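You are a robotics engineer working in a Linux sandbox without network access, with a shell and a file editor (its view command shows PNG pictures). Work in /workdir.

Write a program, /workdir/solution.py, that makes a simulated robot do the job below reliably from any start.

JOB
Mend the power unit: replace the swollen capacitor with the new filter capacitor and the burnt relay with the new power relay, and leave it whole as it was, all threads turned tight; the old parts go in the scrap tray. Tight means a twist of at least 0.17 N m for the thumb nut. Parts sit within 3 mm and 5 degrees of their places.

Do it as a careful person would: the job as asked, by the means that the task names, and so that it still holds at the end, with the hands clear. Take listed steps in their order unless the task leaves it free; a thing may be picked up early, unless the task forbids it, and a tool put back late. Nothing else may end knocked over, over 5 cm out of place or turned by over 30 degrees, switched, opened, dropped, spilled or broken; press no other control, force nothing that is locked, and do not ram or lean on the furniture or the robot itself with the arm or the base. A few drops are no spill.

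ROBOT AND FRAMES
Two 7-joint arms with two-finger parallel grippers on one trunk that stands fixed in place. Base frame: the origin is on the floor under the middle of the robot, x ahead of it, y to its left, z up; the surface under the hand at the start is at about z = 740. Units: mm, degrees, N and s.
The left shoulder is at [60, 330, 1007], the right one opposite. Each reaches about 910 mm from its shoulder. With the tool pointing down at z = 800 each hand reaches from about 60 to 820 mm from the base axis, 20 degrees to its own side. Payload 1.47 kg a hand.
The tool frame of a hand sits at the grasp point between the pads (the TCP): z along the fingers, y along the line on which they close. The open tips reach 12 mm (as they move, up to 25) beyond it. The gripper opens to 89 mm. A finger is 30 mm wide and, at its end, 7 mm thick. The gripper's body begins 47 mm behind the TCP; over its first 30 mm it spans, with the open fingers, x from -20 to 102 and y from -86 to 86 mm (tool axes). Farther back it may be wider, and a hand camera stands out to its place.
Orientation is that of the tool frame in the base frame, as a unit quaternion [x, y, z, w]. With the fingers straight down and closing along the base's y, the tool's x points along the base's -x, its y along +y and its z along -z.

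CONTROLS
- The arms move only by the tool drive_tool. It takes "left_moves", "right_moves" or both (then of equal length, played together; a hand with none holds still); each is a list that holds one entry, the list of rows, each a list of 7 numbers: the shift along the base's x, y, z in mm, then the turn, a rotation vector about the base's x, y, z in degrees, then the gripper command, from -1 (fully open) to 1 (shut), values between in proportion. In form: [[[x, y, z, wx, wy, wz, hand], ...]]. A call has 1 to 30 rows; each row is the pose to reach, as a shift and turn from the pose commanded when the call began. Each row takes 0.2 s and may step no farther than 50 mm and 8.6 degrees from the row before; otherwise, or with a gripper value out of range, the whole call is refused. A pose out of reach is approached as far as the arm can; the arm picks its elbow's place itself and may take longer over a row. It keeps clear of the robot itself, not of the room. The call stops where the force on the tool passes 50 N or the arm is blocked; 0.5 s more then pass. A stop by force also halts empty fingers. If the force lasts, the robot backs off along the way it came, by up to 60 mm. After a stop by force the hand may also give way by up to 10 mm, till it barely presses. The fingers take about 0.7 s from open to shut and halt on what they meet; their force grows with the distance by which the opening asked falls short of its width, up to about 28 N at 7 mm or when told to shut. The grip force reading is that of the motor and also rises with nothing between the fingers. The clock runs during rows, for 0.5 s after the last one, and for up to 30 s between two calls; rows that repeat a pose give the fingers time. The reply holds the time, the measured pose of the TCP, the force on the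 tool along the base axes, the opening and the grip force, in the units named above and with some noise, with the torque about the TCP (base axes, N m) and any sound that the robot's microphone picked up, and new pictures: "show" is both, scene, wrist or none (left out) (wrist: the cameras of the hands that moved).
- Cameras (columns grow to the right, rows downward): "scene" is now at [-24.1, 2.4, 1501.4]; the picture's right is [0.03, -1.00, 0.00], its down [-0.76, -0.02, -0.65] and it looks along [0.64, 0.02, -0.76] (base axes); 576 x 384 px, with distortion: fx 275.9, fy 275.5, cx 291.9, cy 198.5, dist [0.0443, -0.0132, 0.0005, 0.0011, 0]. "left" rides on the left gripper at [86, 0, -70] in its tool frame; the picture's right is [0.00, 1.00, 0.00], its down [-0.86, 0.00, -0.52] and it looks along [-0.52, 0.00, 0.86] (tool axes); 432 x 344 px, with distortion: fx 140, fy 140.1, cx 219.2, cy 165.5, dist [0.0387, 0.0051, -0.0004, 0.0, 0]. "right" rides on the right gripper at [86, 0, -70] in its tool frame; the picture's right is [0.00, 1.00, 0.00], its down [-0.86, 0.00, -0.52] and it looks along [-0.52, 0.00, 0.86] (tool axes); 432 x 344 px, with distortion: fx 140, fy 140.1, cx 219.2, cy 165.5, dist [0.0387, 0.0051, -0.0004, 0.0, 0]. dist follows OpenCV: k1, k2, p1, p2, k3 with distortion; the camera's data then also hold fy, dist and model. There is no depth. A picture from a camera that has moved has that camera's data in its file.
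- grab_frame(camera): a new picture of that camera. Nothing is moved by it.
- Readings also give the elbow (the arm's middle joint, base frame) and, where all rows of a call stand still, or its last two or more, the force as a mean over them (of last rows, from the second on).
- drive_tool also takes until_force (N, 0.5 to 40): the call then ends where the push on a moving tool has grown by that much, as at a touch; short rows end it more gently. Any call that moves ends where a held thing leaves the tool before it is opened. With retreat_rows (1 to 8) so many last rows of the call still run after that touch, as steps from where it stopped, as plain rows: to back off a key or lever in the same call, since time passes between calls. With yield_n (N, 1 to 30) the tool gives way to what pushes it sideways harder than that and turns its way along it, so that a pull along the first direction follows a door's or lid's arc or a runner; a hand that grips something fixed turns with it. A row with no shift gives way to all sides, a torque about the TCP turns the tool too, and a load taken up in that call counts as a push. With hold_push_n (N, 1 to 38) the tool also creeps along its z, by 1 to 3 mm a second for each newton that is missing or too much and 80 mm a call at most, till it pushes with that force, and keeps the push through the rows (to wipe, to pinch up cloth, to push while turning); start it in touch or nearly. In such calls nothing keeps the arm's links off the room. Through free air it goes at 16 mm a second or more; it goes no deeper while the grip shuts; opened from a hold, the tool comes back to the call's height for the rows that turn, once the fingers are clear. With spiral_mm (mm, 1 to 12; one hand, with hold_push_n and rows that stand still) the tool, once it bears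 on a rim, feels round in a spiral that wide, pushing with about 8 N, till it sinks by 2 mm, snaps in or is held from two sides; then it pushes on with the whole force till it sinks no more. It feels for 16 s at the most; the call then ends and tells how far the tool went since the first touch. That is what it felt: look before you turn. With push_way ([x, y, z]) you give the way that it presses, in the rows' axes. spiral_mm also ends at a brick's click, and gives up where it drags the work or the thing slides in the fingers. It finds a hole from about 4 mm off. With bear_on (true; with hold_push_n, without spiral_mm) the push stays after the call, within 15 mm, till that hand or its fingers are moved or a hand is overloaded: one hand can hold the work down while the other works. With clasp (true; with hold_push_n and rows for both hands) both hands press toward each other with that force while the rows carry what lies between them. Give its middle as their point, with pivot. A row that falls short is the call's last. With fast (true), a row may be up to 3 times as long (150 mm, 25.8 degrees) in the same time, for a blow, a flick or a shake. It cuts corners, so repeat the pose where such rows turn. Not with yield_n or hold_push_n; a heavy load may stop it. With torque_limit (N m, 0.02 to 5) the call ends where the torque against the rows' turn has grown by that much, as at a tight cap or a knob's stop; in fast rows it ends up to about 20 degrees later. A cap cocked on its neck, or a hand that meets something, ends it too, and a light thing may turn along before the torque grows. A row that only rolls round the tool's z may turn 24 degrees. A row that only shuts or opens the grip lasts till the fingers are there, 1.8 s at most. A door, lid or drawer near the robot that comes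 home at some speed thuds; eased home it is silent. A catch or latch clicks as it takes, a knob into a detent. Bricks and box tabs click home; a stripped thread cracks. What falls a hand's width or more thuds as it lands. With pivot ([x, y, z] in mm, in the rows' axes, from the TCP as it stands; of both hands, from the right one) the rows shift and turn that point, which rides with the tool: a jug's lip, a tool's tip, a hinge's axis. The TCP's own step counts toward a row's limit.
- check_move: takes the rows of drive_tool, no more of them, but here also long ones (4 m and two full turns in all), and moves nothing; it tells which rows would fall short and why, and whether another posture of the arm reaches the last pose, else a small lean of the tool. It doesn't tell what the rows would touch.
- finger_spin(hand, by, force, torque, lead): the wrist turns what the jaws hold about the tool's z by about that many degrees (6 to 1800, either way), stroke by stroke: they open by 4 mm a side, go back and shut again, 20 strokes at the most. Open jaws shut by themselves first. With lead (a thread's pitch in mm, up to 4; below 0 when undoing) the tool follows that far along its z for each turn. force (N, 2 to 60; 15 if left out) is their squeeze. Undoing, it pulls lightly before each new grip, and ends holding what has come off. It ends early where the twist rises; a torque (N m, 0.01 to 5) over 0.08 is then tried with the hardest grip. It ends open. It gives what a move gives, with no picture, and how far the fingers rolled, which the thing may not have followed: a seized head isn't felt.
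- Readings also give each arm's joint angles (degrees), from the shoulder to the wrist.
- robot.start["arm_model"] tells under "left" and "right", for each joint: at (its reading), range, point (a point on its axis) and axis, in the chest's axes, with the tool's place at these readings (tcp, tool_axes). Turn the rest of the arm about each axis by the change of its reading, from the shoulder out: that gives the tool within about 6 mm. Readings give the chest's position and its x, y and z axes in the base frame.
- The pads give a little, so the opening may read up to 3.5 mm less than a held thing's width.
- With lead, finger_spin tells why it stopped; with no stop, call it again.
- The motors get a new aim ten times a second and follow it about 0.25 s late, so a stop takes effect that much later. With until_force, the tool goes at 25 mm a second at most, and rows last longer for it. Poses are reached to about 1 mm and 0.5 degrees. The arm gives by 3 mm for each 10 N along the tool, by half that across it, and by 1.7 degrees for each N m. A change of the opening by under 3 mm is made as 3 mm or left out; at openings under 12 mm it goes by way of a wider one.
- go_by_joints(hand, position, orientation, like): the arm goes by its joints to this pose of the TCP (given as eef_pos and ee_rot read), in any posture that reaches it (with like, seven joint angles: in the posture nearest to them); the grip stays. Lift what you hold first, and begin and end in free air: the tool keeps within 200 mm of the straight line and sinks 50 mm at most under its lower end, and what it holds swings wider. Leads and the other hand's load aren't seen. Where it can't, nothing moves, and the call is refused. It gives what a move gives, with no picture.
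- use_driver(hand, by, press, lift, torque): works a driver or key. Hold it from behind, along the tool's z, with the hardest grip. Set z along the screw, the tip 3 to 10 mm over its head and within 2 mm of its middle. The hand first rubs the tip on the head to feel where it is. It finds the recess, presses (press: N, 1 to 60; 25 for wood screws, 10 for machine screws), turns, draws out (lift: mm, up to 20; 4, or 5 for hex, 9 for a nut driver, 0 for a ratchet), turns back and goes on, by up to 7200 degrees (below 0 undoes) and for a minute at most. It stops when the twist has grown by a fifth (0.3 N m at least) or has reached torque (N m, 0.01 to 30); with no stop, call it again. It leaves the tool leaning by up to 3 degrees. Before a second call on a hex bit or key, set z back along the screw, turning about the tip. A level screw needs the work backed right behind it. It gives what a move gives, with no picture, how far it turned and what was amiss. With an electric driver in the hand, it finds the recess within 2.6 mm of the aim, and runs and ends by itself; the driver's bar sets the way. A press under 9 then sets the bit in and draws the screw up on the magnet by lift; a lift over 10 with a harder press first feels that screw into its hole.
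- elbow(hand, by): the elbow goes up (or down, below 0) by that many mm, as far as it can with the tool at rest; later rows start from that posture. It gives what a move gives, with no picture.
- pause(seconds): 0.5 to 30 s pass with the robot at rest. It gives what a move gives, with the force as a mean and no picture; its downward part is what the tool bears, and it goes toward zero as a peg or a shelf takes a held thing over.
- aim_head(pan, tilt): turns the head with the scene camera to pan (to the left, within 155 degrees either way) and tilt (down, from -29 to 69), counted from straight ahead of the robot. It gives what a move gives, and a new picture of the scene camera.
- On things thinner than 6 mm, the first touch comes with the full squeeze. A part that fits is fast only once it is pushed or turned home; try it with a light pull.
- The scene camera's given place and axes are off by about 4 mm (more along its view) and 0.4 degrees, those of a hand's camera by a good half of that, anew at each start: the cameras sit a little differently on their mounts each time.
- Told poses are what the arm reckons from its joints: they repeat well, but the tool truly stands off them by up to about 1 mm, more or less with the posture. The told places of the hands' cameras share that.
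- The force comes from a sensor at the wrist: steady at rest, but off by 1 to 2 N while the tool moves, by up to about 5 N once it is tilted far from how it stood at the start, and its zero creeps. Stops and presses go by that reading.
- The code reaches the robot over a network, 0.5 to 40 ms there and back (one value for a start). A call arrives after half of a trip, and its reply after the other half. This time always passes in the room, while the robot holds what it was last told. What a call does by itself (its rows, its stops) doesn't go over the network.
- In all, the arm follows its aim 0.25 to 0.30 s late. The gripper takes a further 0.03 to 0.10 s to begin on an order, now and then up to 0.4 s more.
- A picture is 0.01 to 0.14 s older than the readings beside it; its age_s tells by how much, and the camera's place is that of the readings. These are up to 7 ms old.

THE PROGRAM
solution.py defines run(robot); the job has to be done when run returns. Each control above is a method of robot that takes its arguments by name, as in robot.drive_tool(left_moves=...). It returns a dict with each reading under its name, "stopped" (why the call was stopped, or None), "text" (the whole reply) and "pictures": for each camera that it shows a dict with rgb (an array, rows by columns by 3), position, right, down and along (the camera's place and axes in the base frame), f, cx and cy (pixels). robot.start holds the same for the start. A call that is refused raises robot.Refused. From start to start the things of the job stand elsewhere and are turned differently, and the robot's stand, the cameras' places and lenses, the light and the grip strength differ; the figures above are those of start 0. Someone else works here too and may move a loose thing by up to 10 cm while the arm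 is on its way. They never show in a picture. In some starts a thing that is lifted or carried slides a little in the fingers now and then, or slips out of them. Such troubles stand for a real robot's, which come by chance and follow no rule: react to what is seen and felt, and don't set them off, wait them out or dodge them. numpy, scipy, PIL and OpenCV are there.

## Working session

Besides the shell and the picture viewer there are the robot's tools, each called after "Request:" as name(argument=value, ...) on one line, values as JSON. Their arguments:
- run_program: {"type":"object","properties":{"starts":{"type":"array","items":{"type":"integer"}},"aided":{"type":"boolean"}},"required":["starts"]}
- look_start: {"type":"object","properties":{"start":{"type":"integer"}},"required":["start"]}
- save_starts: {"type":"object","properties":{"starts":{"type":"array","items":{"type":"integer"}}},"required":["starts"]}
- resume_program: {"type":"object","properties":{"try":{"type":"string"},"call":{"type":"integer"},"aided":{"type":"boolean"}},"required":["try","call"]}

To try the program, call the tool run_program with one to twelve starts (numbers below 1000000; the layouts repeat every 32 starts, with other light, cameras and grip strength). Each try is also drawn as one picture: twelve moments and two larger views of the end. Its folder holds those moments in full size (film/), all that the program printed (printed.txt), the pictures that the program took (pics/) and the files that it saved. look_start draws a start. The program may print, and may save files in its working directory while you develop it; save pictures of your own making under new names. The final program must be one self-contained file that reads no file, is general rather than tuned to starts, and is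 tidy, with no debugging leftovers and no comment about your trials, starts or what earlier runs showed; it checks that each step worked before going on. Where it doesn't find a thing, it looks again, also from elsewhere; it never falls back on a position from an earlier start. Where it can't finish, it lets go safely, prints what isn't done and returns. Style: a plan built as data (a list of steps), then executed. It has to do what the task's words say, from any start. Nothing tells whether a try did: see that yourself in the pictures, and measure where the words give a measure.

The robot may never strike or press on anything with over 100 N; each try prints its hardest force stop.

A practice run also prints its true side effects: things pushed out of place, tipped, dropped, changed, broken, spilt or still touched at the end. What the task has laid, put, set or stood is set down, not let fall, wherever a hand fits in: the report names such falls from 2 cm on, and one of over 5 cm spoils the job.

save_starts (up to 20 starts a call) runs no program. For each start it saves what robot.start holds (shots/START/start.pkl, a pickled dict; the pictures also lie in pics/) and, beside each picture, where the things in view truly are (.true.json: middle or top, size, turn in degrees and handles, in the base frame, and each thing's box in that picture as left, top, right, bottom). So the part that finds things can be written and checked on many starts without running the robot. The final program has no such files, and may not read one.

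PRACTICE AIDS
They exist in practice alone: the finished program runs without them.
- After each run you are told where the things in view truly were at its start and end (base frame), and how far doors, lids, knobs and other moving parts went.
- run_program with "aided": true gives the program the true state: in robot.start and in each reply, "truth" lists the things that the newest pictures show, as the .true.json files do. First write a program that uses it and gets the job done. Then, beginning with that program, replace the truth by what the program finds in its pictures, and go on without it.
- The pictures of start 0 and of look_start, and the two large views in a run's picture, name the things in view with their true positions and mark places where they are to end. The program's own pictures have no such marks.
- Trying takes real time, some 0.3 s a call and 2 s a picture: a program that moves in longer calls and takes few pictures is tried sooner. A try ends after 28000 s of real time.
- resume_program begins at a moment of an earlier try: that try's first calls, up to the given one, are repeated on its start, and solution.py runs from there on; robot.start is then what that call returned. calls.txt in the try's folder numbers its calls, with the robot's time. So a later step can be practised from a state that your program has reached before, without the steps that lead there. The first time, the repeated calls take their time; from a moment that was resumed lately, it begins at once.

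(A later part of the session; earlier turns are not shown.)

```bash
cd /workdir; python3 -c "
import json,pickle
for s in range(32):
    T={}
    for c in ['scene','left','right']:
        for t in json.load(open(f'shots/{s}/pics/000_{c}.true.json'))['things']:
            T[t['name']]=t
    d=pickle.load(open(f'shots/{s}/start.pkl','rb'))
    print('---',s,d['left_eef_pos'],d['right_eef_pos'],d['head pan, tilt'])
    for n in sorted(T):
        if n=='psu scrap': continue
        t=T[n]; print('   ',n,t.get('centre',t.get('top')),t.get('size'),t.get('yaw'),t.get('tilt'),t.get('foot_top_z')) if 'size' in t else print('   ',t)
"
```

```text
--- 0 [405.5, 222.3, 1100.7] [379.6, -96.2, 1095.5] [1.8, 49.8]
    burnt relay [584.0, 32.0, 788.0] [26.0, 26.0, 38.0] -90.0 0 [769.0, 807.0]
    filter capacitor [683.0, 349.0, 755.0] [30.0, 30.0, 44.0] -145.0 90 [740.0, 770.0]
    power relay [520.0, 245.0, 753.0] [26.0, 26.0, 38.0] -159.0 90 [740.0, 766.0]
    power unit [615.0, 80.0, 785.0] [190.0, 134.0, 90.0] -90.0 0 [740.0, 830.0]
    scrap tray [558.0, -181.0, 751.0] [130.0, 100.0, 22.0] -19.0 0 [740.0, 762.0]
    thumb nut [615.0, 32.0, 829.0] [22.0, 22.0, 13.0] -90.0 0 [823.0, 836.0]
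    vented guard [615.0, 32.0, 795.0] [56.0, 116.0, 56.0] -90.0 0 [767.0, 823.0]
--- 1 [395.1, 241.4, 1077.7] [383.5, -80.9, 1064.6] [-6.3, 39.1]
    filter capacitor [530.0, 141.0, 755.0] [30.0, 30.0, 44.0] -57.0 90 [740.0, 770.0]
    power relay [673.0, 276.0, 753.0] [26.0, 26.0, 38.0] 155.0 90 [740.0, 766.0]
    power unit [665.0, 130.0, 785.0] [190.0, 134.0, 90.0] -90.0 0 [740.0, 830.0]
    scrap tray [690.0, -87.0, 751.0] [130.0, 100.0, 22.0] -6.0 0 [740.0, 762.0]
    spares holder [631.0, 371.0, 747.0] [72.0, 124.0, 15.0] -82.0 0 [740.0, 755.0]
    thumb nut [665.0, 82.0, 829.0] [22.0, 22.0, 13.0] -90.0 0 [823.0, 836.0]
    vented guard [665.0, 82.0, 795.0] [56.0, 116.0, 56.0] -90.0 0 [767.0, 823.0]
--- 2 [411.2, 213.0, 1085.0] [420.1, -193.8, 1028.9] [-1.2, 49.8]
    filter capacitor [545.0, 52.0, 755.0] [30.0, 30.0, 44.0] 151.0 90 [740.0, 770.0]
    {'name': 'microfibre cloth', 'centre': [623.0, -512.0, 853.0], 'corners': [[716.0, -422.0, 853.0], [530.0, -415.0, 853.0], [524.0, -600.0, 853.0], [710.0, -607.0, 853.0]], 'top_z': 855.0, 'own_corners': [[530.0, -415.0, 853.0], [524.0, -600.0, 853.0], [710.0, -607.0, 853.0], [716.0, -422.0, 853.0]], 'lies_open': 1.0, 'box': [15, 181, 131, 243]}
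    power relay [524.0, 255.0, 753.0] [26.0, 26.0, 38.0] -87.0 90 [740.0, 766.0]
    power unit [665.0, 80.0, 785.0] [190.0, 134.0, 90.0] -90.0 0 [740.0, 830.0]
    scrap tray [653.0, -182.0, 751.0] [130.0, 100.0, 22.0] -14.0 0 [740.0, 762.0]
    thumb nut [665.0, 32.0, 829.0] [22.0, 22.0, 13.0] -90.0 0 [823.0, 836.0]
    vented guard [665.0, 32.0, 795.0] [56.0, 116.0, 56.0] -90.0 0 [767.0, 823.0]
--- 3 [412.8, 209.3, 1043.7] [435.3, -159.1, 1073.2] [-2.0, 37.8]
    filter capacitor [662.0, 349.0, 755.0] [30.0, 30.0, 44.0] -135.0 90 [740.0, 770.0]
    power relay [782.0, 218.0, 753.0] [26.0, 26.0, 38.0] -53.0 90 [740.0, 766.0]
    power unit [665.0, 80.0, 785.0] [190.0, 134.0, 90.0] -90.0 0 [740.0, 830.0]
    scrap tray [616.0, -162.0, 751.0] [130.0, 100.0, 22.0] -27.0 0 [740.0, 762.0]
    spares holder [553.0, 280.0, 747.0] [72.0, 124.0, 15.0] -83.0 0 [740.0, 755.0]
    thumb nut [665.0, 32.0, 829.0] [22.0, 22.0, 13.0] -90.0 0 [823.0, 836.0]
    vented guard [665.0, 32.0, 795.0] [56.0, 116.0, 56.0] -90.0 0 [767.0, 823.0]
--- 4 [399.6, 232.9, 1074.9] [452.2, -98.5, 1003.7] [7.1, 48.3]
    burnt relay [634.0, 32.0, 788.0] [26.0, 26.0, 38.0] -90.0 0 [769.0, 807.0]
    filter capacitor [571.0, 207.0, 755.0] [30.0, 30.0, 44.0] 178.0 90 [740.0, 770.0]
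    power relay [523.0, 306.0, 753.0] [26.0, 26.0, 38.0] -55.0 90 [740.0, 766.0]
    power unit [665.0, 80.0, 785.0] [190.0, 134.0, 90.0] -90.0 0 [740.0, 830.0]
    scrap tray [700.0, -184.0, 751.0] [130.0, 100.0, 22.0] -29.0 0 [740.0, 762.0]
    thumb nut [665.0, 32.0, 829.0] [22.0, 22.0, 13.0] -90.0 0 [823.0, 836.0]
    vented guard [665.0, 32.0, 795.0] [56.0, 116.0, 56.0] -90.0 0 [767.0, 823.0]
--- 5 [425.9, 180.5, 1003.1] [429.0, -173.2, 1077.3] [-4.9, 50.2]
    filter capacitor [538.0, 214.0, 755.0] [30.0, 30.0, 44.0] 153.0 90 [740.0, 770.0]
    power relay [783.0, 188.0, 753.0] [26.0, 26.0, 38.0] -166.0 90 [740.0, 766.0]
    power unit [665.0, 80.0, 785.0] [190.0, 134.0, 90.0] -90.0 0 [740.0, 830.0]
    scrap tray [614.0, -153.0, 751.0] [130.0, 100.0, 22.0] -26.0 0 [740.0, 762.0]
    spares holder [608.0, 317.0, 747.0] [72.0, 124.0, 15.0] -84.0 0 [740.0, 755.0]
    thumb nut [665.0, 32.0, 829.0] [22.0, 22.0, 13.0] -90.0 0 [823.0, 836.0]
    vented guard [665.0, 32.0, 795.0] [56.0, 116.0, 56.0] -90.0 0 [767.0, 823.0]
--- 6 [405.3, 223.6, 1074.0] [450.4, -104.7, 1027.0] [8.8, 49.9]
    burnt relay [634.0, 32.0, 788.0] [26.0, 26.0, 38.0] -90.0 0 [769.0, 807.0]
    filter capacitor [606.0, 262.0, 755.0] [30.0, 30.0, 44.0] 11.0 90 [740.0, 770.0]
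    power relay [527.0, 95.0, 753.0] [26.0, 26.0, 38.0] 68.0 90 [740.0, 766.0]
    power unit [665.0, 80.0, 785.0] [190.0, 134.0, 90.0] -90.0 0 [740.0, 830.0]
    scrap tray [628.0, -147.0, 751.0] [130.0, 100.0, 22.0] -8.0 0 [740.0, 762.0]
    spares holder [688.0, 276.0, 747.0] [72.0, 124.0, 15.0] -91.0 0 [740.0, 755.0]
    thumb nut [665.0, 32.0, 829.0] [22.0, 22.0, 13.0] -90.0 0 [823.0, 836.0]
    vented guard [665.0, 32.0, 795.0] [56.0, 116.0, 56.0] -90.0 0 [767.0, 823.0]
--- 7 [398.5, 235.4, 1091.2] [381.7, -89.0, 1079.5] [-7.6, 53.9]
    filter capacitor [483.0, 185.0, 755.0] [30.0, 30.0, 44.0] 99.0 90 [740.0, 770.0]
    power relay [726.0, 142.0, 753.0] [26.0, 26.0, 38.0] -126.0 90 [740.0, 766.0]
    power unit [615.0, 80.0, 785.0] [190.0, 134.0, 90.0] -90.0 0 [740.0, 830.0]
    scrap tray [633.0, -167.0, 751.0] [130.0, 100.0, 22.0] -1.0 0 [740.0, 762.0]
    spares holder [662.0, 308.0, 747.0] [72.0, 124.0, 15.0] -109.0 0 [740.0, 755.0]
    thumb nut [615.0, 32.0, 829.0] [22.0, 22.0, 13.0] -90.0 0 [823.0, 836.0]
    vented guard [615.0, 32.0, 795.0] [56.0, 116.0, 56.0] -90.0 0 [767.0, 823.0]
--- 8 [424.7, 184.2, 1027.9] [381.1, -91.2, 1099.8] [-5.6, 50.5]
    burnt relay [634.0, 32.0, 788.0] [26.0, 26.0, 38.0] -90.0 0 [769.0, 807.0]
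    filter capacitor [542.0, 106.0, 755.0] [30.0, 30.0, 44.0] -28.0 90 [740.0, 770.0]
    power relay [549.0, 221.0, 753.0] [26.0, 26.0, 38.0] 58.0 90 [740.0, 766.0]
    power unit [665.0, 80.0, 785.0] [190.0, 134.0, 90.0] -90.0 0 [740.0, 830.0]
    spares holder [684.0, 287.0, 747.0] [72.0, 124.0, 15.0] -62.0 0 [740.0, 755.0]
    thumb nut [665.0, 32.0, 829.0] [22.0, 22.0, 13.0] -90.0 0 [823.0, 836.0]
    vented guard [665.0, 32.0, 795.0] [56.0, 116.0, 56.0] -90.0 0 [767.0, 823.0]
--- 9 [406.5, 221.6, 1047.0] [375.1, -114.2, 1089.1] [15.4, 50.1]
    burnt relay [634.0, 82.0, 788.0] [26.0, 26.0, 38.0] -90.0 0 [769.0, 807.0]
    filter capacitor [555.0, 461.0, 755.0] [30.0, 30.0, 44.0] 102.0 90 [739.0, 771.0]
    power relay [491.0, 193.0, 753.0] [26.0, 26.0, 38.0] 137.0 90 [740.0, 766.0]
    power unit [665.0, 130.0, 785.0] [190.0, 134.0, 90.0] -90.0 0 [740.0, 830.0]
    scrap tray [650.0, -89.0, 751.0] [130.0, 100.0, 22.0] -32.0 0 [740.0, 762.0]
    spares holder [652.0, 317.0, 747.0] [72.0, 124.0, 15.0] -100.0 0 [740.0, 755.0]
    thumb nut [665.0, 82.0, 829.0] [22.0, 22.0, 13.0] -90.0 0 [823.0, 836.0]
    vented guard [665.0, 82.0, 795.0] [56.0, 116.0, 56.0] -90.0 0 [767.0, 823.0]
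--- 10 [423.6, 187.0, 1032.8] [472.6, -128.5, 1030.0] [4.4, 48.7]
    burnt relay [634.0, 32.0, 788.0] [26.0, 26.0, 38.0] -90.0 0 [769.0, 807.0]
    filter capacitor [655.0, 205.0, 755.0] [30.0, 30.0, 44.0] -13.0 90 [740.0, 770.0]
    {'name': 'microfibre cloth', 'centre': [623.0, -512.0, 853.0], 'corners': [[716.0, -422.0, 853.0], [530.0, -415.0, 853.0], [524.0, -600.0, 853.0], [710.0, -607.0, 853.0]], 'top_z': 855.0, 'own_corners': [[530.0, -415.0, 853.0], [524.0, -600.0, 853.0], [710.0, -607.0, 853.0], [716.0, -422.0, 853.0]], 'lies_open': 1.0, 'box': [-20, 163, 110, 232]}
    power relay [535.0, 147.0, 753.0] [26.0, 26.0, 38.0] 126.0 90 [740.0, 766.0]
    power unit [665.0, 80.0, 785.0] [190.0, 134.0, 90.0] -90.0 0 [740.0, 830.0]
    scrap tray [743.0, -148.0, 751.0] [130.0, 100.0, 22.0] -13.0 0 [740.0, 762.0]
    spares holder [671.0, 315.0, 747.0] [72.0, 124.0, 15.0] -107.0 0 [740.0, 755.0]
    thumb nut [665.0, 32.0, 829.0] [22.0, 22.0, 13.0] -90.0 0 [823.0, 836.0]
    vented guard [665.0, 32.0, 795.0] [56.0, 116.0, 56.0] -90.0 0 [767.0, 823.0]
--- 11 [404.2, 225.6, 1064.9] [443.3, -133.4, 1021.6] [12.5, 48.5]
    filter capacitor [484.0, 244.0, 755.0] [30.0, 30.0, 44.0] 177.0 90 [737.0, 772.0]
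    power relay [721.0, 230.0, 753.0] [26.0, 26.0, 38.0] 51.0 90 [740.0, 766.0]
    power unit [665.0, 80.0, 785.0] [190.0, 134.0, 90.0] -90.0 0 [740.0, 830.0]
    scrap tray [684.0, -99.0, 751.0] [130.0, 100.0, 22.0] -12.0 0 [740.0, 762.0]
    spares holder [579.0, 257.0, 747.0] [72.0, 124.0, 15.0] -84.0 0 [740.0, 755.0]
    thumb nut [665.0, 32.0, 829.0] [22.0, 22.0, 13.0] -90.0 0 [823.0, 836.0]
    vented guard [665.0, 32.0, 795.0] [56.0, 116.0, 56.0] -90.0 0 [767.0, 823.0]
--- 12 [404.1, 226.0, 1077.7] [371.6, -123.2, 1088.0] [4.9, 48.5]
    filter capacitor [700.0, 331.0, 755.0] [30.0, 30.0, 44.0] 11.0 90 [740.0, 770.0]
    power relay [539.0, 232.0, 753.0] [26.0, 26.0, 38.0] 58.0 90 [740.0, 766.0]
    power unit [665.0, 80.0, 785.0] [190.0, 134.0, 90.0] -90.0 0 [740.0, 830.0]
    spares holder [658.0, 259.0, 747.0] [72.0, 124.0, 15.0] -72.0 0 [740.0, 755.0]
    thumb nut [665.0, 32.0, 829.0] [22.0, 22.0, 13.0] -90.0 0 [823.0, 836.0]
    vented guard [665.0, 32.0, 795.0] [56.0, 116.0, 56.0] -90.0 0 [767.0, 823.0]
--- 13 [398.2, 235.8, 1095.9] [450.3, -106.5, 1003.2] [9.9, 50.0]
    burnt relay [584.0, 82.0, 788.0] [26.0, 26.0, 38.0] -90.0 0 [769.0, 807.0]
    filter capacitor [725.0, 274.0, 755.0] [30.0, 30.0, 44.0] -4.0 90 [740.0, 770.0]
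    {'name': 'microfibre cloth', 'centre': [573.0, -462.0, 853.0], 'corners': [[666.0, -372.0, 853.0], [480.0, -365.0, 853.0], [474.0, -550.0, 853.0], [660.0, -557.0, 853.0]], 'top_z': 855.0, 'own_corners': [[480.0, -365.0, 853.0], [474.0, -550.0, 853.0], [660.0, -557.0, 853.0], [666.0, -372.0, 853.0]], 'lies_open': 1.0, 'box': [-20, 154, 108, 233]}
    power relay [446.0, 118.0, 753.0] [26.0, 26.0, 38.0] -123.0 90 [740.0, 766.0]
    power unit [615.0, 130.0, 785.0] [190.0, 134.0, 90.0] -90.0 0 [740.0, 830.0]
    scrap tray [551.0, -41.0, 751.0] [130.0, 100.0, 22.0] -9.0 0 [740.0, 762.0]
    spares holder [492.0, 314.0, 747.0] [72.0, 124.0, 15.0] -115.0 0 [740.0, 755.0]
    thumb nut [615.0, 82.0, 829.0] [22.0, 22.0, 13.0] -90.0 0 [823.0, 836.0]
    vented guard [615.0, 82.0, 795.0] [56.0, 116.0, 56.0] -90.0 0 [767.0, 823.0]
--- 14 [422.7, 326.4, 1030.4] [455.1, -84.4, 1003.8] [8.5, 46.8]
    burnt relay [634.0, 82.0, 788.0] [26.0, 26.0, 38.0] -90.0 0 [769.0, 807.0]
    filter capacitor [626.0, 407.0, 755.0] [30.0, 30.0, 44.0] -47.0 90 [740.0, 770.0]
    {'name': 'microfibre cloth', 'centre': [623.0, -462.0, 853.0], 'corners': [[716.0, -372.0, 853.0], [530.0, -365.0, 853.0], [524.0, -550.0, 853.0], [710.0, -557.0, 853.0]], 'top_z': 855.0, 'own_corners': [[530.0, -365.0, 853.0], [524.0, -550.0, 853.0], [710.0, -557.0, 853.0], [716.0, -372.0, 853.0]], 'lies_open': 1.0, 'box': [-21, 177, 108, 247]}
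    power relay [770.0, 262.0, 753.0] [26.0, 26.0, 38.0] -54.0 90 [740.0, 766.0]
    power unit [665.0, 130.0, 785.0] [190.0, 134.0, 90.0] -90.0 0 [740.0, 830.0]
    scrap tray [672.0, -65.0, 751.0] [130.0, 100.0, 22.0] 28.0 0 [740.0, 762.0]
    spares holder [630.0, 288.0, 747.0] [72.0, 124.0, 15.0] -91.0 0 [740.0, 755.0]
    thumb nut [665.0, 82.0, 829.0] [22.0, 22.0, 13.0] -90.0 0 [823.0, 836.0]
    vented guard [665.0, 82.0, 795.0] [56.0, 116.0, 56.0] -90.0 0 [767.0, 823.0]
--- 15 [396.4, 238.4, 1099.4] [430.5, -170.6, 1062.9] [8.1, 47.3]
    filter capacitor [537.0, 242.0, 755.0] [30.0, 30.0, 44.0] 115.0 90 [740.0, 770.0]
    {'name': 'microfibre cloth', 'centre': [623.0, -512.0, 853.0], 'corners': [[716.0, -422.0, 853.0], [530.0, -415.0, 853.0], [524.0, -600.0, 853.0], [710.0, -607.0, 853.0]], 'top_z': 855.0, 'own_corners': [[530.0, -415.0, 853.0], [524.0, -600.0, 853.0], [710.0, -607.0, 853.0], [716.0, -422.0, 853.0]], 'lies_open': 1.0, 'box': [21, 168, 132, 227]}
    power relay [746.0, 214.0, 755.0] [26.0, 26.0, 38.0] -50.0 90 [740.0, 771.0]
    scrap tray [675.0, -131.0, 751.0] [130.0, 100.0, 22.0] -32.0 0 [740.0, 762.0]
    thumb nut [665.0, 32.0, 829.0] [22.0, 22.0, 13.0] -90.0 0 [823.0, 836.0]
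    vented guard [665.0, 32.0, 795.0] [56.0, 116.0, 56.0] -90.0 0 [767.0, 823.0]
--- 16 [460.9, 269.4, 995.4] [382.5, -83.3, 1093.7] [6.6, 49.3]
    burnt relay [634.0, 32.0, 788.0] [26.0, 26.0, 38.0] -90.0 0 [769.0, 807.0]
    filter capacitor [526.0, 148.0, 755.0] [30.0, 30.0, 44.0] -153.0 90 [740.0, 770.0]
    power relay [626.0, 234.0, 756.0] [26.0, 26.0, 38.0] -82.0 95 [740.0, 773.0]
    power unit [665.0, 80.0, 785.0] [190.0, 134.0, 90.0] -90.0 0 [740.0, 830.0]
    scrap tray [577.0, -110.0, 751.0] [130.0, 100.0, 22.0] 16.0 0 [740.0, 762.0]
    spares holder [675.0, 287.0, 747.0] [72.0, 124.0, 15.0] -82.0 0 [740.0, 755.0]
    thumb nut [665.0, 32.0, 829.0] [22.0, 22.0, 13.0] -90.0 0 [823.0, 836.0]
    vented guard [665.0, 32.0, 795.0] [56.0, 116.0, 56.0] -90.0 0 [767.0, 823.0]
--- 17 [460.8, 324.3, 999.5] [374.1, -116.4, 1069.1] [-2.9, 52.0]
    burnt relay [584.0, 82.0, 788.0] [26.0, 26.0, 38.0] -90.0 0 [769.0, 807.0]
    filter capacitor [487.0, 102.0, 755.0] [30.0, 30.0, 44.0] -160.0 90 [740.0, 770.0]
    power relay [737.0, 202.0, 753.0] [26.0, 26.0, 38.0] -106.0 90 [740.0, 766.0]
    power unit [615.0, 130.0, 785.0] [190.0, 134.0, 90.0] -90.0 0 [740.0, 830.0]
    scrap tray [631.0, -105.0, 751.0] [130.0, 100.0, 22.0] -7.0 0 [740.0, 762.0]
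    spares holder [667.0, 340.0, 747.0] [72.0, 124.0, 15.0] -101.0 0 [740.0, 755.0]
    thumb nut [615.0, 82.0, 829.0] [22.0, 22.0, 13.0] -90.0 0 [823.0, 836.0]
    vented guard [615.0, 82.0, 795.0] [56.0, 116.0, 56.0] -90.0 0 [767.0, 823.0]
--- 18 [403.0, 227.4, 1086.5] [432.1, -164.5, 1000.4] [-3.0, 50.4]
    burnt relay [584.0, 32.0, 788.0] [26.0, 26.0, 38.0] -90.0 0 [769.0, 807.0]
    filter capacitor [609.0, 268.0, 755.0] [30.0, 30.0, 44.0] -92.0 90 [737.0, 772.0]
    {'name': 'microfibre cloth', 'centre': [573.0, -512.0, 853.0], 'corners': [[666.0, -422.0, 853.0], [480.0, -415.0, 853.0], [474.0, -600.0, 853.0], [660.0, -607.0, 853.0]], 'top_z': 855.0, 'own_corners': [[480.0, -415.0, 853.0], [474.0, -600.0, 853.0], [660.0, -607.0, 853.0], [666.0, -422.0, 853.0]], 'lies_open': 1.0, 'box': [-20, 164, 117, 238]}
    power relay [756.0, 254.0, 753.0] [26.0, 26.0, 38.0] 59.0 90 [740.0, 766.0]
    power unit [615.0, 80.0, 785.0] [190.0, 134.0, 90.0] -90.0 0 [740.0, 830.0]
    scrap tray [614.0, -141.0, 751.0] [130.0, 100.0, 22.0] 21.0 0 [740.0, 762.0]
    spares holder [533.0, 238.0, 747.0] [72.0, 124.0, 15.0] -85.0 0 [740.0, 755.0]
    thumb nut [615.0, 32.0, 829.0] [22.0, 22.0, 13.0] -90.0 0 [823.0, 836.0]
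    vented guard [615.0, 32.0, 795.0] [56.0, 116.0, 56.0] -90.0 0 [767.0, 823.0]
--- 19 [393.5, 244.2, 1094.1] [383.8, -76.0, 1076.1] [7.2, 51.8]
    burnt relay [584.0, 82.0, 788.0] [26.0, 26.0, 38.0] -90.0 0 [769.0, 807.0]
    filter capacitor [483.0, 162.0, 755.0] [30.0, 30.0, 44.0] 15.0 90 [740.0, 770.0]
    power relay [479.0, 73.0, 753.0] [26.0, 26.0, 38.0] -54.0 90 [740.0, 766.0]
    power unit [615.0, 130.0, 785.0] [190.0, 134.0, 90.0] -90.0 0 [740.0, 830.0]
    scrap tray [543.0, -73.0, 751.0] [130.0, 100.0, 22.0] 30.0 0 [740.0, 762.0]
    thumb nut [615.0, 82.0, 829.0] [22.0, 22.0, 13.0] -90.0 0 [823.0, 836.0]
    vented guard [615.0, 82.0, 795.0] [56.0, 116.0, 56.0] -90.0 0 [767.0, 823.0]
--- 20 [359.6, 291.6, 1086.3] [457.3, -71.3, 1031.4] [1.6, 50.6]
    burnt relay [584.0, 82.0, 788.0] [26.0, 26.0, 38.0] -90.0 0 [769.0, 807.0]
    filter capacitor [498.0, 284.0, 755.0] [30.0, 30.0, 44.0] -60.0 90 [734.0, 776.0]
    {'name': 'microfibre cloth', 'centre': [573.0, -462.0, 853.0], 'corners': [[666.0, -372.0, 853.0], [480.0, -365.0, 853.0], [474.0, -550.0, 853.0], [660.0, -557.0, 853.0]], 'top_z': 855.0, 'own_corners': [[480.0, -365.0, 853.0], [474.0, -550.0, 853.0], [660.0, -557.0, 853.0], [666.0, -372.0, 853.0]], 'lies_open': 1.0, 'box': [-19, 144, 103, 221]}
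    power relay [656.0, 314.0, 753.0] [26.0, 26.0, 38.0] -39.0 90 [740.0, 766.0]
    power unit [615.0, 130.0, 785.0] [190.0, 134.0, 90.0] -90.0 0 [740.0, 830.0]
    scrap tray [574.0, -127.0, 751.0] [130.0, 100.0, 22.0] 7.0 0 [740.0, 762.0]
    spares holder [527.0, 345.0, 747.0] [72.0, 124.0, 15.0] -108.0 0 [740.0, 755.0]
    thumb nut [615.0, 82.0, 829.0] [22.0, 22.0, 13.0] -90.0 0 [823.0, 836.0]
    vented guard [615.0, 82.0, 795.0] [56.0, 116.0, 56.0] -90.0 0 [767.0, 823.0]
--- 21 [398.9, 234.9, 1040.7] [382.5, -83.8, 1079.0] [4.2, 49.5]
    burnt relay [584.0, 132.0, 788.0] [26.0, 26.0, 38.0] -90.0 0 [769.0, 807.0]
    filter capacitor [722.0, 151.0, 755.0] [30.0, 30.0, 44.0] 62.0 90 [740.0, 770.0]
    {'name': 'microfibre cloth', 'centre': [573.0, -412.0, 853.0], 'corners': [[666.0, -322.0, 853.0], [480.0, -315.0, 853.0], [474.0, -500.0, 853.0], [660.0, -507.0, 853.0]], 'top_z': 855.0, 'own_corners': [[480.0, -315.0, 853.0], [474.0, -500.0, 853.0], [660.0, -507.0, 853.0], [666.0, -322.0, 853.0]], 'lies_open': 1.0, 'box': [38, 164, 139, 222]}
    power relay [695.0, 351.0, 753.0] [26.0, 26.0, 38.0] 91.0 90 [740.0, 766.0]
    power unit [615.0, 180.0, 785.0] [190.0, 134.0, 90.0] -90.0 0 [740.0, 830.0]
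    scrap tray [637.0, -10.0, 751.0] [130.0, 100.0, 22.0] 23.0 0 [740.0, 762.0]
    spares holder [533.0, 391.0, 747.0] [72.0, 124.0, 15.0] -56.0 0 [740.0, 755.0]
    thumb nut [615.0, 132.0, 829.0] [22.0, 22.0, 13.0] -90.0 0 [823.0, 836.0]
    vented guard [615.0, 132.0, 795.0] [56.0, 116.0, 56.0] -90.0 0 [767.0, 823.0]
--- 22 [385.8, 255.2, 1083.3] [451.5, -101.9, 999.5] [7.3, 48.5]
    burnt relay [634.0, 82.0, 788.0] [26.0, 26.0, 38.0] -90.0 0 [769.0, 807.0]
    filter capacitor [755.0, 330.0, 755.0] [30.0, 30.0, 44.0] 81.0 90 [740.0, 770.0]
    {'name': 'microfibre cloth', 'centre': [623.0, -462.0, 853.0], 'corners': [[716.0, -372.0, 853.0], [530.0, -365.0, 853.0], [524.0, -550.0, 853.0], [710.0, -557.0, 853.0]], 'top_z': 855.0, 'own_corners': [[530.0, -365.0, 853.0], [524.0, -550.0, 853.0], [710.0, -557.0, 853.0], [716.0, -372.0, 853.0]], 'lies_open': 1.0, 'box': [-21, 181, 114, 250]}
    power relay [480.0, 213.0, 753.0] [26.0, 26.0, 38.0] 73.0 90 [740.0, 766.0]
    power unit [665.0, 130.0, 785.0] [190.0, 134.0, 90.0] -90.0 0 [740.0, 830.0]
    scrap tray [722.0, -66.0, 751.0] [130.0, 100.0, 22.0] -6.0 0 [740.0, 762.0]
    spares holder [649.0, 368.0, 747.0] [72.0, 124.0, 15.0] -88.0 0 [740.0, 755.0]
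    thumb nut [665.0, 82.0, 829.0] [22.0, 22.0, 13.0] -90.0 0 [823.0, 836.0]
    vented guard [665.0, 82.0, 795.0] [56.0, 116.0, 56.0] -90.0 0 [767.0, 823.0]
--- 23 [380.7, 262.9, 1082.7] [387.5, -56.2, 1059.6] [5.2, 50.0]
    burnt relay [584.0, 82.0, 788.0] [26.0, 26.0, 38.0] -90.0 0 [769.0, 807.0]
    filter capacitor [561.0, 395.0, 755.0] [30.0, 30.0, 44.0] 117.0 90 [740.0, 770.0]
    power relay [594.0, 270.0, 753.0] [26.0, 26.0, 38.0] -5.0 90 [740.0, 766.0]
    power unit [615.0, 130.0, 785.0] [190.0, 134.0, 90.0] -90.0 0 [740.0, 830.0]
    scrap tray [664.0, -127.0, 751.0] [130.0, 100.0, 22.0] -18.0 0 [740.0, 762.0]
    thumb nut [615.0, 82.0, 829.0] [22.0, 22.0, 13.0] -90.0 0 [823.0, 836.0]
    vented guard [615.0, 82.0, 795.0] [56.0, 116.0, 56.0] -90.0 0 [767.0, 823.0]
--- 24 [388.8, 250.4, 1094.4] [377.9, -102.0, 1093.6] [3.1, 48.6]
    burnt relay [634.0, 32.0, 788.0] [26.0, 26.0, 38.0] -90.0 0 [769.0, 807.0]
    filter capacitor [696.0, 203.0, 755.0] [30.0, 30.0, 44.0] 112.0 90 [734.0, 776.0]
    power relay [502.0, 147.0, 753.0] [26.0, 26.0, 38.0] -106.0 90 [740.0, 766.0]
    scrap tray [649.0, -137.0, 751.0] [130.0, 100.0, 22.0] -13.0 0 [740.0, 762.0]
    spares holder [644.0, 312.0, 747.0] [72.0, 124.0, 15.0] -118.0 0 [740.0, 755.0]
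    thumb nut [665.0, 32.0, 829.0] [22.0, 22.0, 13.0] -90.0 0 [823.0, 836.0]
    vented guard [665.0, 32.0, 795.0] [56.0, 116.0, 56.0] -90.0 0 [767.0, 823.0]
--- 25 [403.3, 228.6, 1045.0] [430.8, -169.3, 1039.3] [-3.1, 52.0]
    filter capacitor [546.0, 287.0, 755.0] [30.0, 30.0, 44.0] -155.0 90 [740.0, 770.0]
    {'name': 'microfibre cloth', 'centre': [623.0, -512.0, 853.0], 'corners': [[716.0, -422.0, 853.0], [530.0, -415.0, 853.0], [524.0, -600.0, 853.0], [710.0, -607.0, 853.0]], 'top_z': 855.0, 'own_corners': [[530.0, -415.0, 853.0], [524.0, -600.0, 853.0], [710.0, -607.0, 853.0], [716.0, -422.0, 853.0]], 'lies_open': 1.0, 'box': [8, 173, 130, 235]}
    power relay [818.0, 235.0, 753.0] [26.0, 26.0, 38.0] 27.0 90 [740.0, 766.0]
    power unit [665.0, 80.0, 785.0] [190.0, 134.0, 90.0] -90.0 0 [740.0, 830.0]
    scrap tray [643.0, -137.0, 751.0] [130.0, 100.0, 22.0] -36.0 0 [740.0, 762.0]
    spares holder [655.0, 275.0, 747.0] [72.0, 124.0, 15.0] -90.0 0 [740.0, 755.0]
    thumb nut [665.0, 32.0, 829.0] [22.0, 22.0, 13.0] -90.0 0 [823.0, 836.0]
    vented guard [665.0, 32.0, 795.0] [56.0, 116.0, 56.0] -90.0 0 [767.0, 823.0]
--- 26 [456.8, 322.1, 1050.7] [382.5, -85.4, 1065.0] [7.2, 46.2]
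    burnt relay [584.0, 82.0, 788.0] [26.0, 26.0, 38.0] -90.0 0 [769.0, 807.0]
    filter capacitor [650.0, 255.0, 755.0] [30.0, 30.0, 44.0] 119.0 90 [738.0, 772.0]
    power relay [796.0, 308.0, 753.0] [26.0, 26.0, 38.0] 149.0 90 [740.0, 766.0]
    power unit [615.0, 130.0, 785.0] [190.0, 134.0, 90.0] -90.0 0 [740.0, 830.0]
    scrap tray [643.0, -82.0, 751.0] [130.0, 100.0, 22.0] 12.0 0 [740.0, 762.0]
    spares holder [559.0, 345.0, 747.0] [72.0, 124.0, 15.0] -82.0 0 [740.0, 755.0]
    thumb nut [615.0, 82.0, 829.0] [22.0, 22.0, 13.0] -90.0 0 [823.0, 836.0]
    vented guard [615.0, 82.0, 795.0] [56.0, 116.0, 56.0] -90.0 0 [767.0, 823.0]
--- 27 [388.9, 251.1, 1092.4] [434.1, -161.3, 1024.5] [-8.2, 40.3]
    burnt relay [584.0, 32.0, 788.0] [26.0, 26.0, 38.0] -90.0 0 [769.0, 807.0]
    filter capacitor [731.0, 74.0, 755.0] [30.0, 30.0, 44.0] -150.0 90 [740.0, 770.0]
    {'name': 'microfibre cloth', 'centre': [573.0, -512.0, 853.0], 'corners': [[666.0, -422.0, 853.0], [480.0, -415.0, 853.0], [474.0, -600.0, 853.0], [660.0, -607.0, 853.0]], 'top_z': 855.0, 'own_corners': [[480.0, -415.0, 853.0], [474.0, -600.0, 853.0], [660.0, -607.0, 853.0], [666.0, -422.0, 853.0]], 'lies_open': 1.0, 'box': [-20, 156, 119, 228]}
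    power relay [600.0, 275.0, 758.0] [26.0, 26.0, 38.0] -56.0 90 [745.0, 771.0]
    power unit [615.0, 80.0, 785.0] [190.0, 134.0, 90.0] -90.0 0 [740.0, 830.0]
    scrap tray [538.0, -91.0, 751.0] [130.0, 100.0, 22.0] 2.0 0 [740.0, 762.0]
    spares holder [585.0, 304.0, 747.0] [72.0, 124.0, 15.0] -86.0 0 [740.0, 755.0]
    thumb nut [615.0, 32.0, 829.0] [22.0, 22.0, 13.0] -90.0 0 [823.0, 836.0]
    vented guard [615.0, 32.0, 795.0] [56.0, 116.0, 56.0] -90.0 0 [767.0, 823.0]
--- 28 [390.1, 248.2, 1080.7] [375.9, -110.3, 1064.0] [2.7, 50.2]
    burnt relay [584.0, 32.0, 788.0] [26.0, 26.0, 38.0] -90.0 0 [769.0, 807.0]
    filter capacitor [511.0, 167.0, 755.0] [30.0, 30.0, 44.0] 163.0 90 [740.0, 770.0]
    power relay [504.0, 234.0, 753.0] [26.0, 26.0, 38.0] 5.0 90 [740.0, 766.0]
    power unit [615.0, 80.0, 785.0] [190.0, 134.0, 90.0] -90.0 0 [740.0, 830.0]
    scrap tray [589.0, -103.0, 751.0] [130.0, 100.0, 22.0] -17.0 0 [740.0, 762.0]
    spares holder [639.0, 296.0, 747.0] [72.0, 124.0, 15.0] -96.0 0 [740.0, 755.0]
    thumb nut [615.0, 32.0, 829.0] [22.0, 22.0, 13.0] -90.0 0 [823.0, 836.0]
    vented guard [615.0, 32.0, 795.0] [56.0, 116.0, 56.0] -90.0 0 [767.0, 823.0]
--- 29 [438.3, 276.0, 1001.9] [453.6, -92.9, 1036.3] [6.9, 50.6]
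    burnt relay [584.0, 32.0, 788.0] [26.0, 26.0, 38.0] -90.0 0 [769.0, 807.0]
    filter capacitor [479.0, 208.0, 755.0] [30.0, 30.0, 44.0] 107.0 90 [740.0, 770.0]
    power relay [678.0, 385.0, 753.0] [26.0, 26.0, 38.0] 63.0 90 [740.0, 766.0]
    power unit [615.0, 80.0, 785.0] [190.0, 134.0, 90.0] -90.0 0 [740.0, 830.0]
    scrap tray [608.0, -111.0, 751.0] [130.0, 100.0, 22.0] -11.0 0 [740.0, 762.0]
    spares holder [528.0, 297.0, 747.0] [72.0, 124.0, 15.0] -97.0 0 [740.0, 755.0]
    thumb nut [615.0, 32.0, 829.0] [22.0, 22.0, 13.0] -90.0 0 [823.0, 836.0]
    vented guard [615.0, 32.0, 795.0] [56.0, 116.0, 56.0] -90.0 0 [767.0, 823.0]
--- 30 [410.2, 214.2, 1046.2] [374.2, -114.8, 1071.3] [2.8, 46.8]
    filter capacitor [549.0, 178.0, 755.0] [30.0, 30.0, 44.0] 14.0 90 [740.0, 770.0]
    power relay [783.0, 205.0, 753.0] [26.0, 26.0, 38.0] 54.0 90 [740.0, 766.0]
    power unit [665.0, 80.0, 785.0] [190.0, 134.0, 90.0] -90.0 0 [740.0, 830.0]
    scrap tray [657.0, -138.0, 751.0] [130.0, 100.0, 22.0] -21.0 0 [740.0, 762.0]
    spares holder [596.0, 262.0, 747.0] [72.0, 124.0, 15.0] -96.0 0 [740.0, 755.0]
    thumb nut [665.0, 32.0, 829.0] [22.0, 22.0, 13.0] -90.0 0 [823.0, 836.0]
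    vented guard [665.0, 32.0, 795.0] [56.0, 116.0, 56.0] -90.0 0 [767.0, 823.0]
--- 31 [428.8, 244.8, 1056.8] [438.9, -146.7, 1024.3] [8.5, 40.8]
    burnt relay [634.0, 32.0, 788.0] [26.0, 26.0, 38.0] -90.0 0 [769.0, 807.0]
    filter capacitor [667.0, 274.0, 755.0] [30.0, 30.0, 44.0] 147.0 90 [740.0, 770.0]
    {'name': 'microfibre cloth', 'centre': [623.0, -512.0, 853.0], 'corners': [[716.0, -422.0, 853.0], [530.0, -415.0, 853.0], [524.0, -600.0, 853.0], [710.0, -607.0, 853.0]], 'top_z': 855.0, 'own_corners': [[530.0, -415.0, 853.0], [524.0, -600.0, 853.0], [710.0, -607.0, 853.0], [716.0, -422.0, 853.0]], 'lies_open': 1.0, 'box': [-21, 175, 119, 242]}
    power relay [561.0, 356.0, 753.0] [26.0, 26.0, 38.0] 136.0 90 [740.0, 766.0]
    power unit [665.0, 80.0, 785.0] [190.0, 134.0, 90.0] -90.0 0 [740.0, 830.0]
    scrap tray [609.0, -127.0, 751.0] [130.0, 100.0, 22.0] -2.0 0 [740.0, 762.0]
    spares holder [578.0, 243.0, 747.0] [72.0, 124.0, 15.0] -91.0 0 [740.0, 755.0]
    thumb nut [665.0, 32.0, 829.0] [22.0, 22.0, 13.0] -90.0 0 [823.0, 836.0]
    vented guard [665.0, 32.0, 795.0] [56.0, 116.0, 56.0] -90.0 0 [767.0, 823.0]
```

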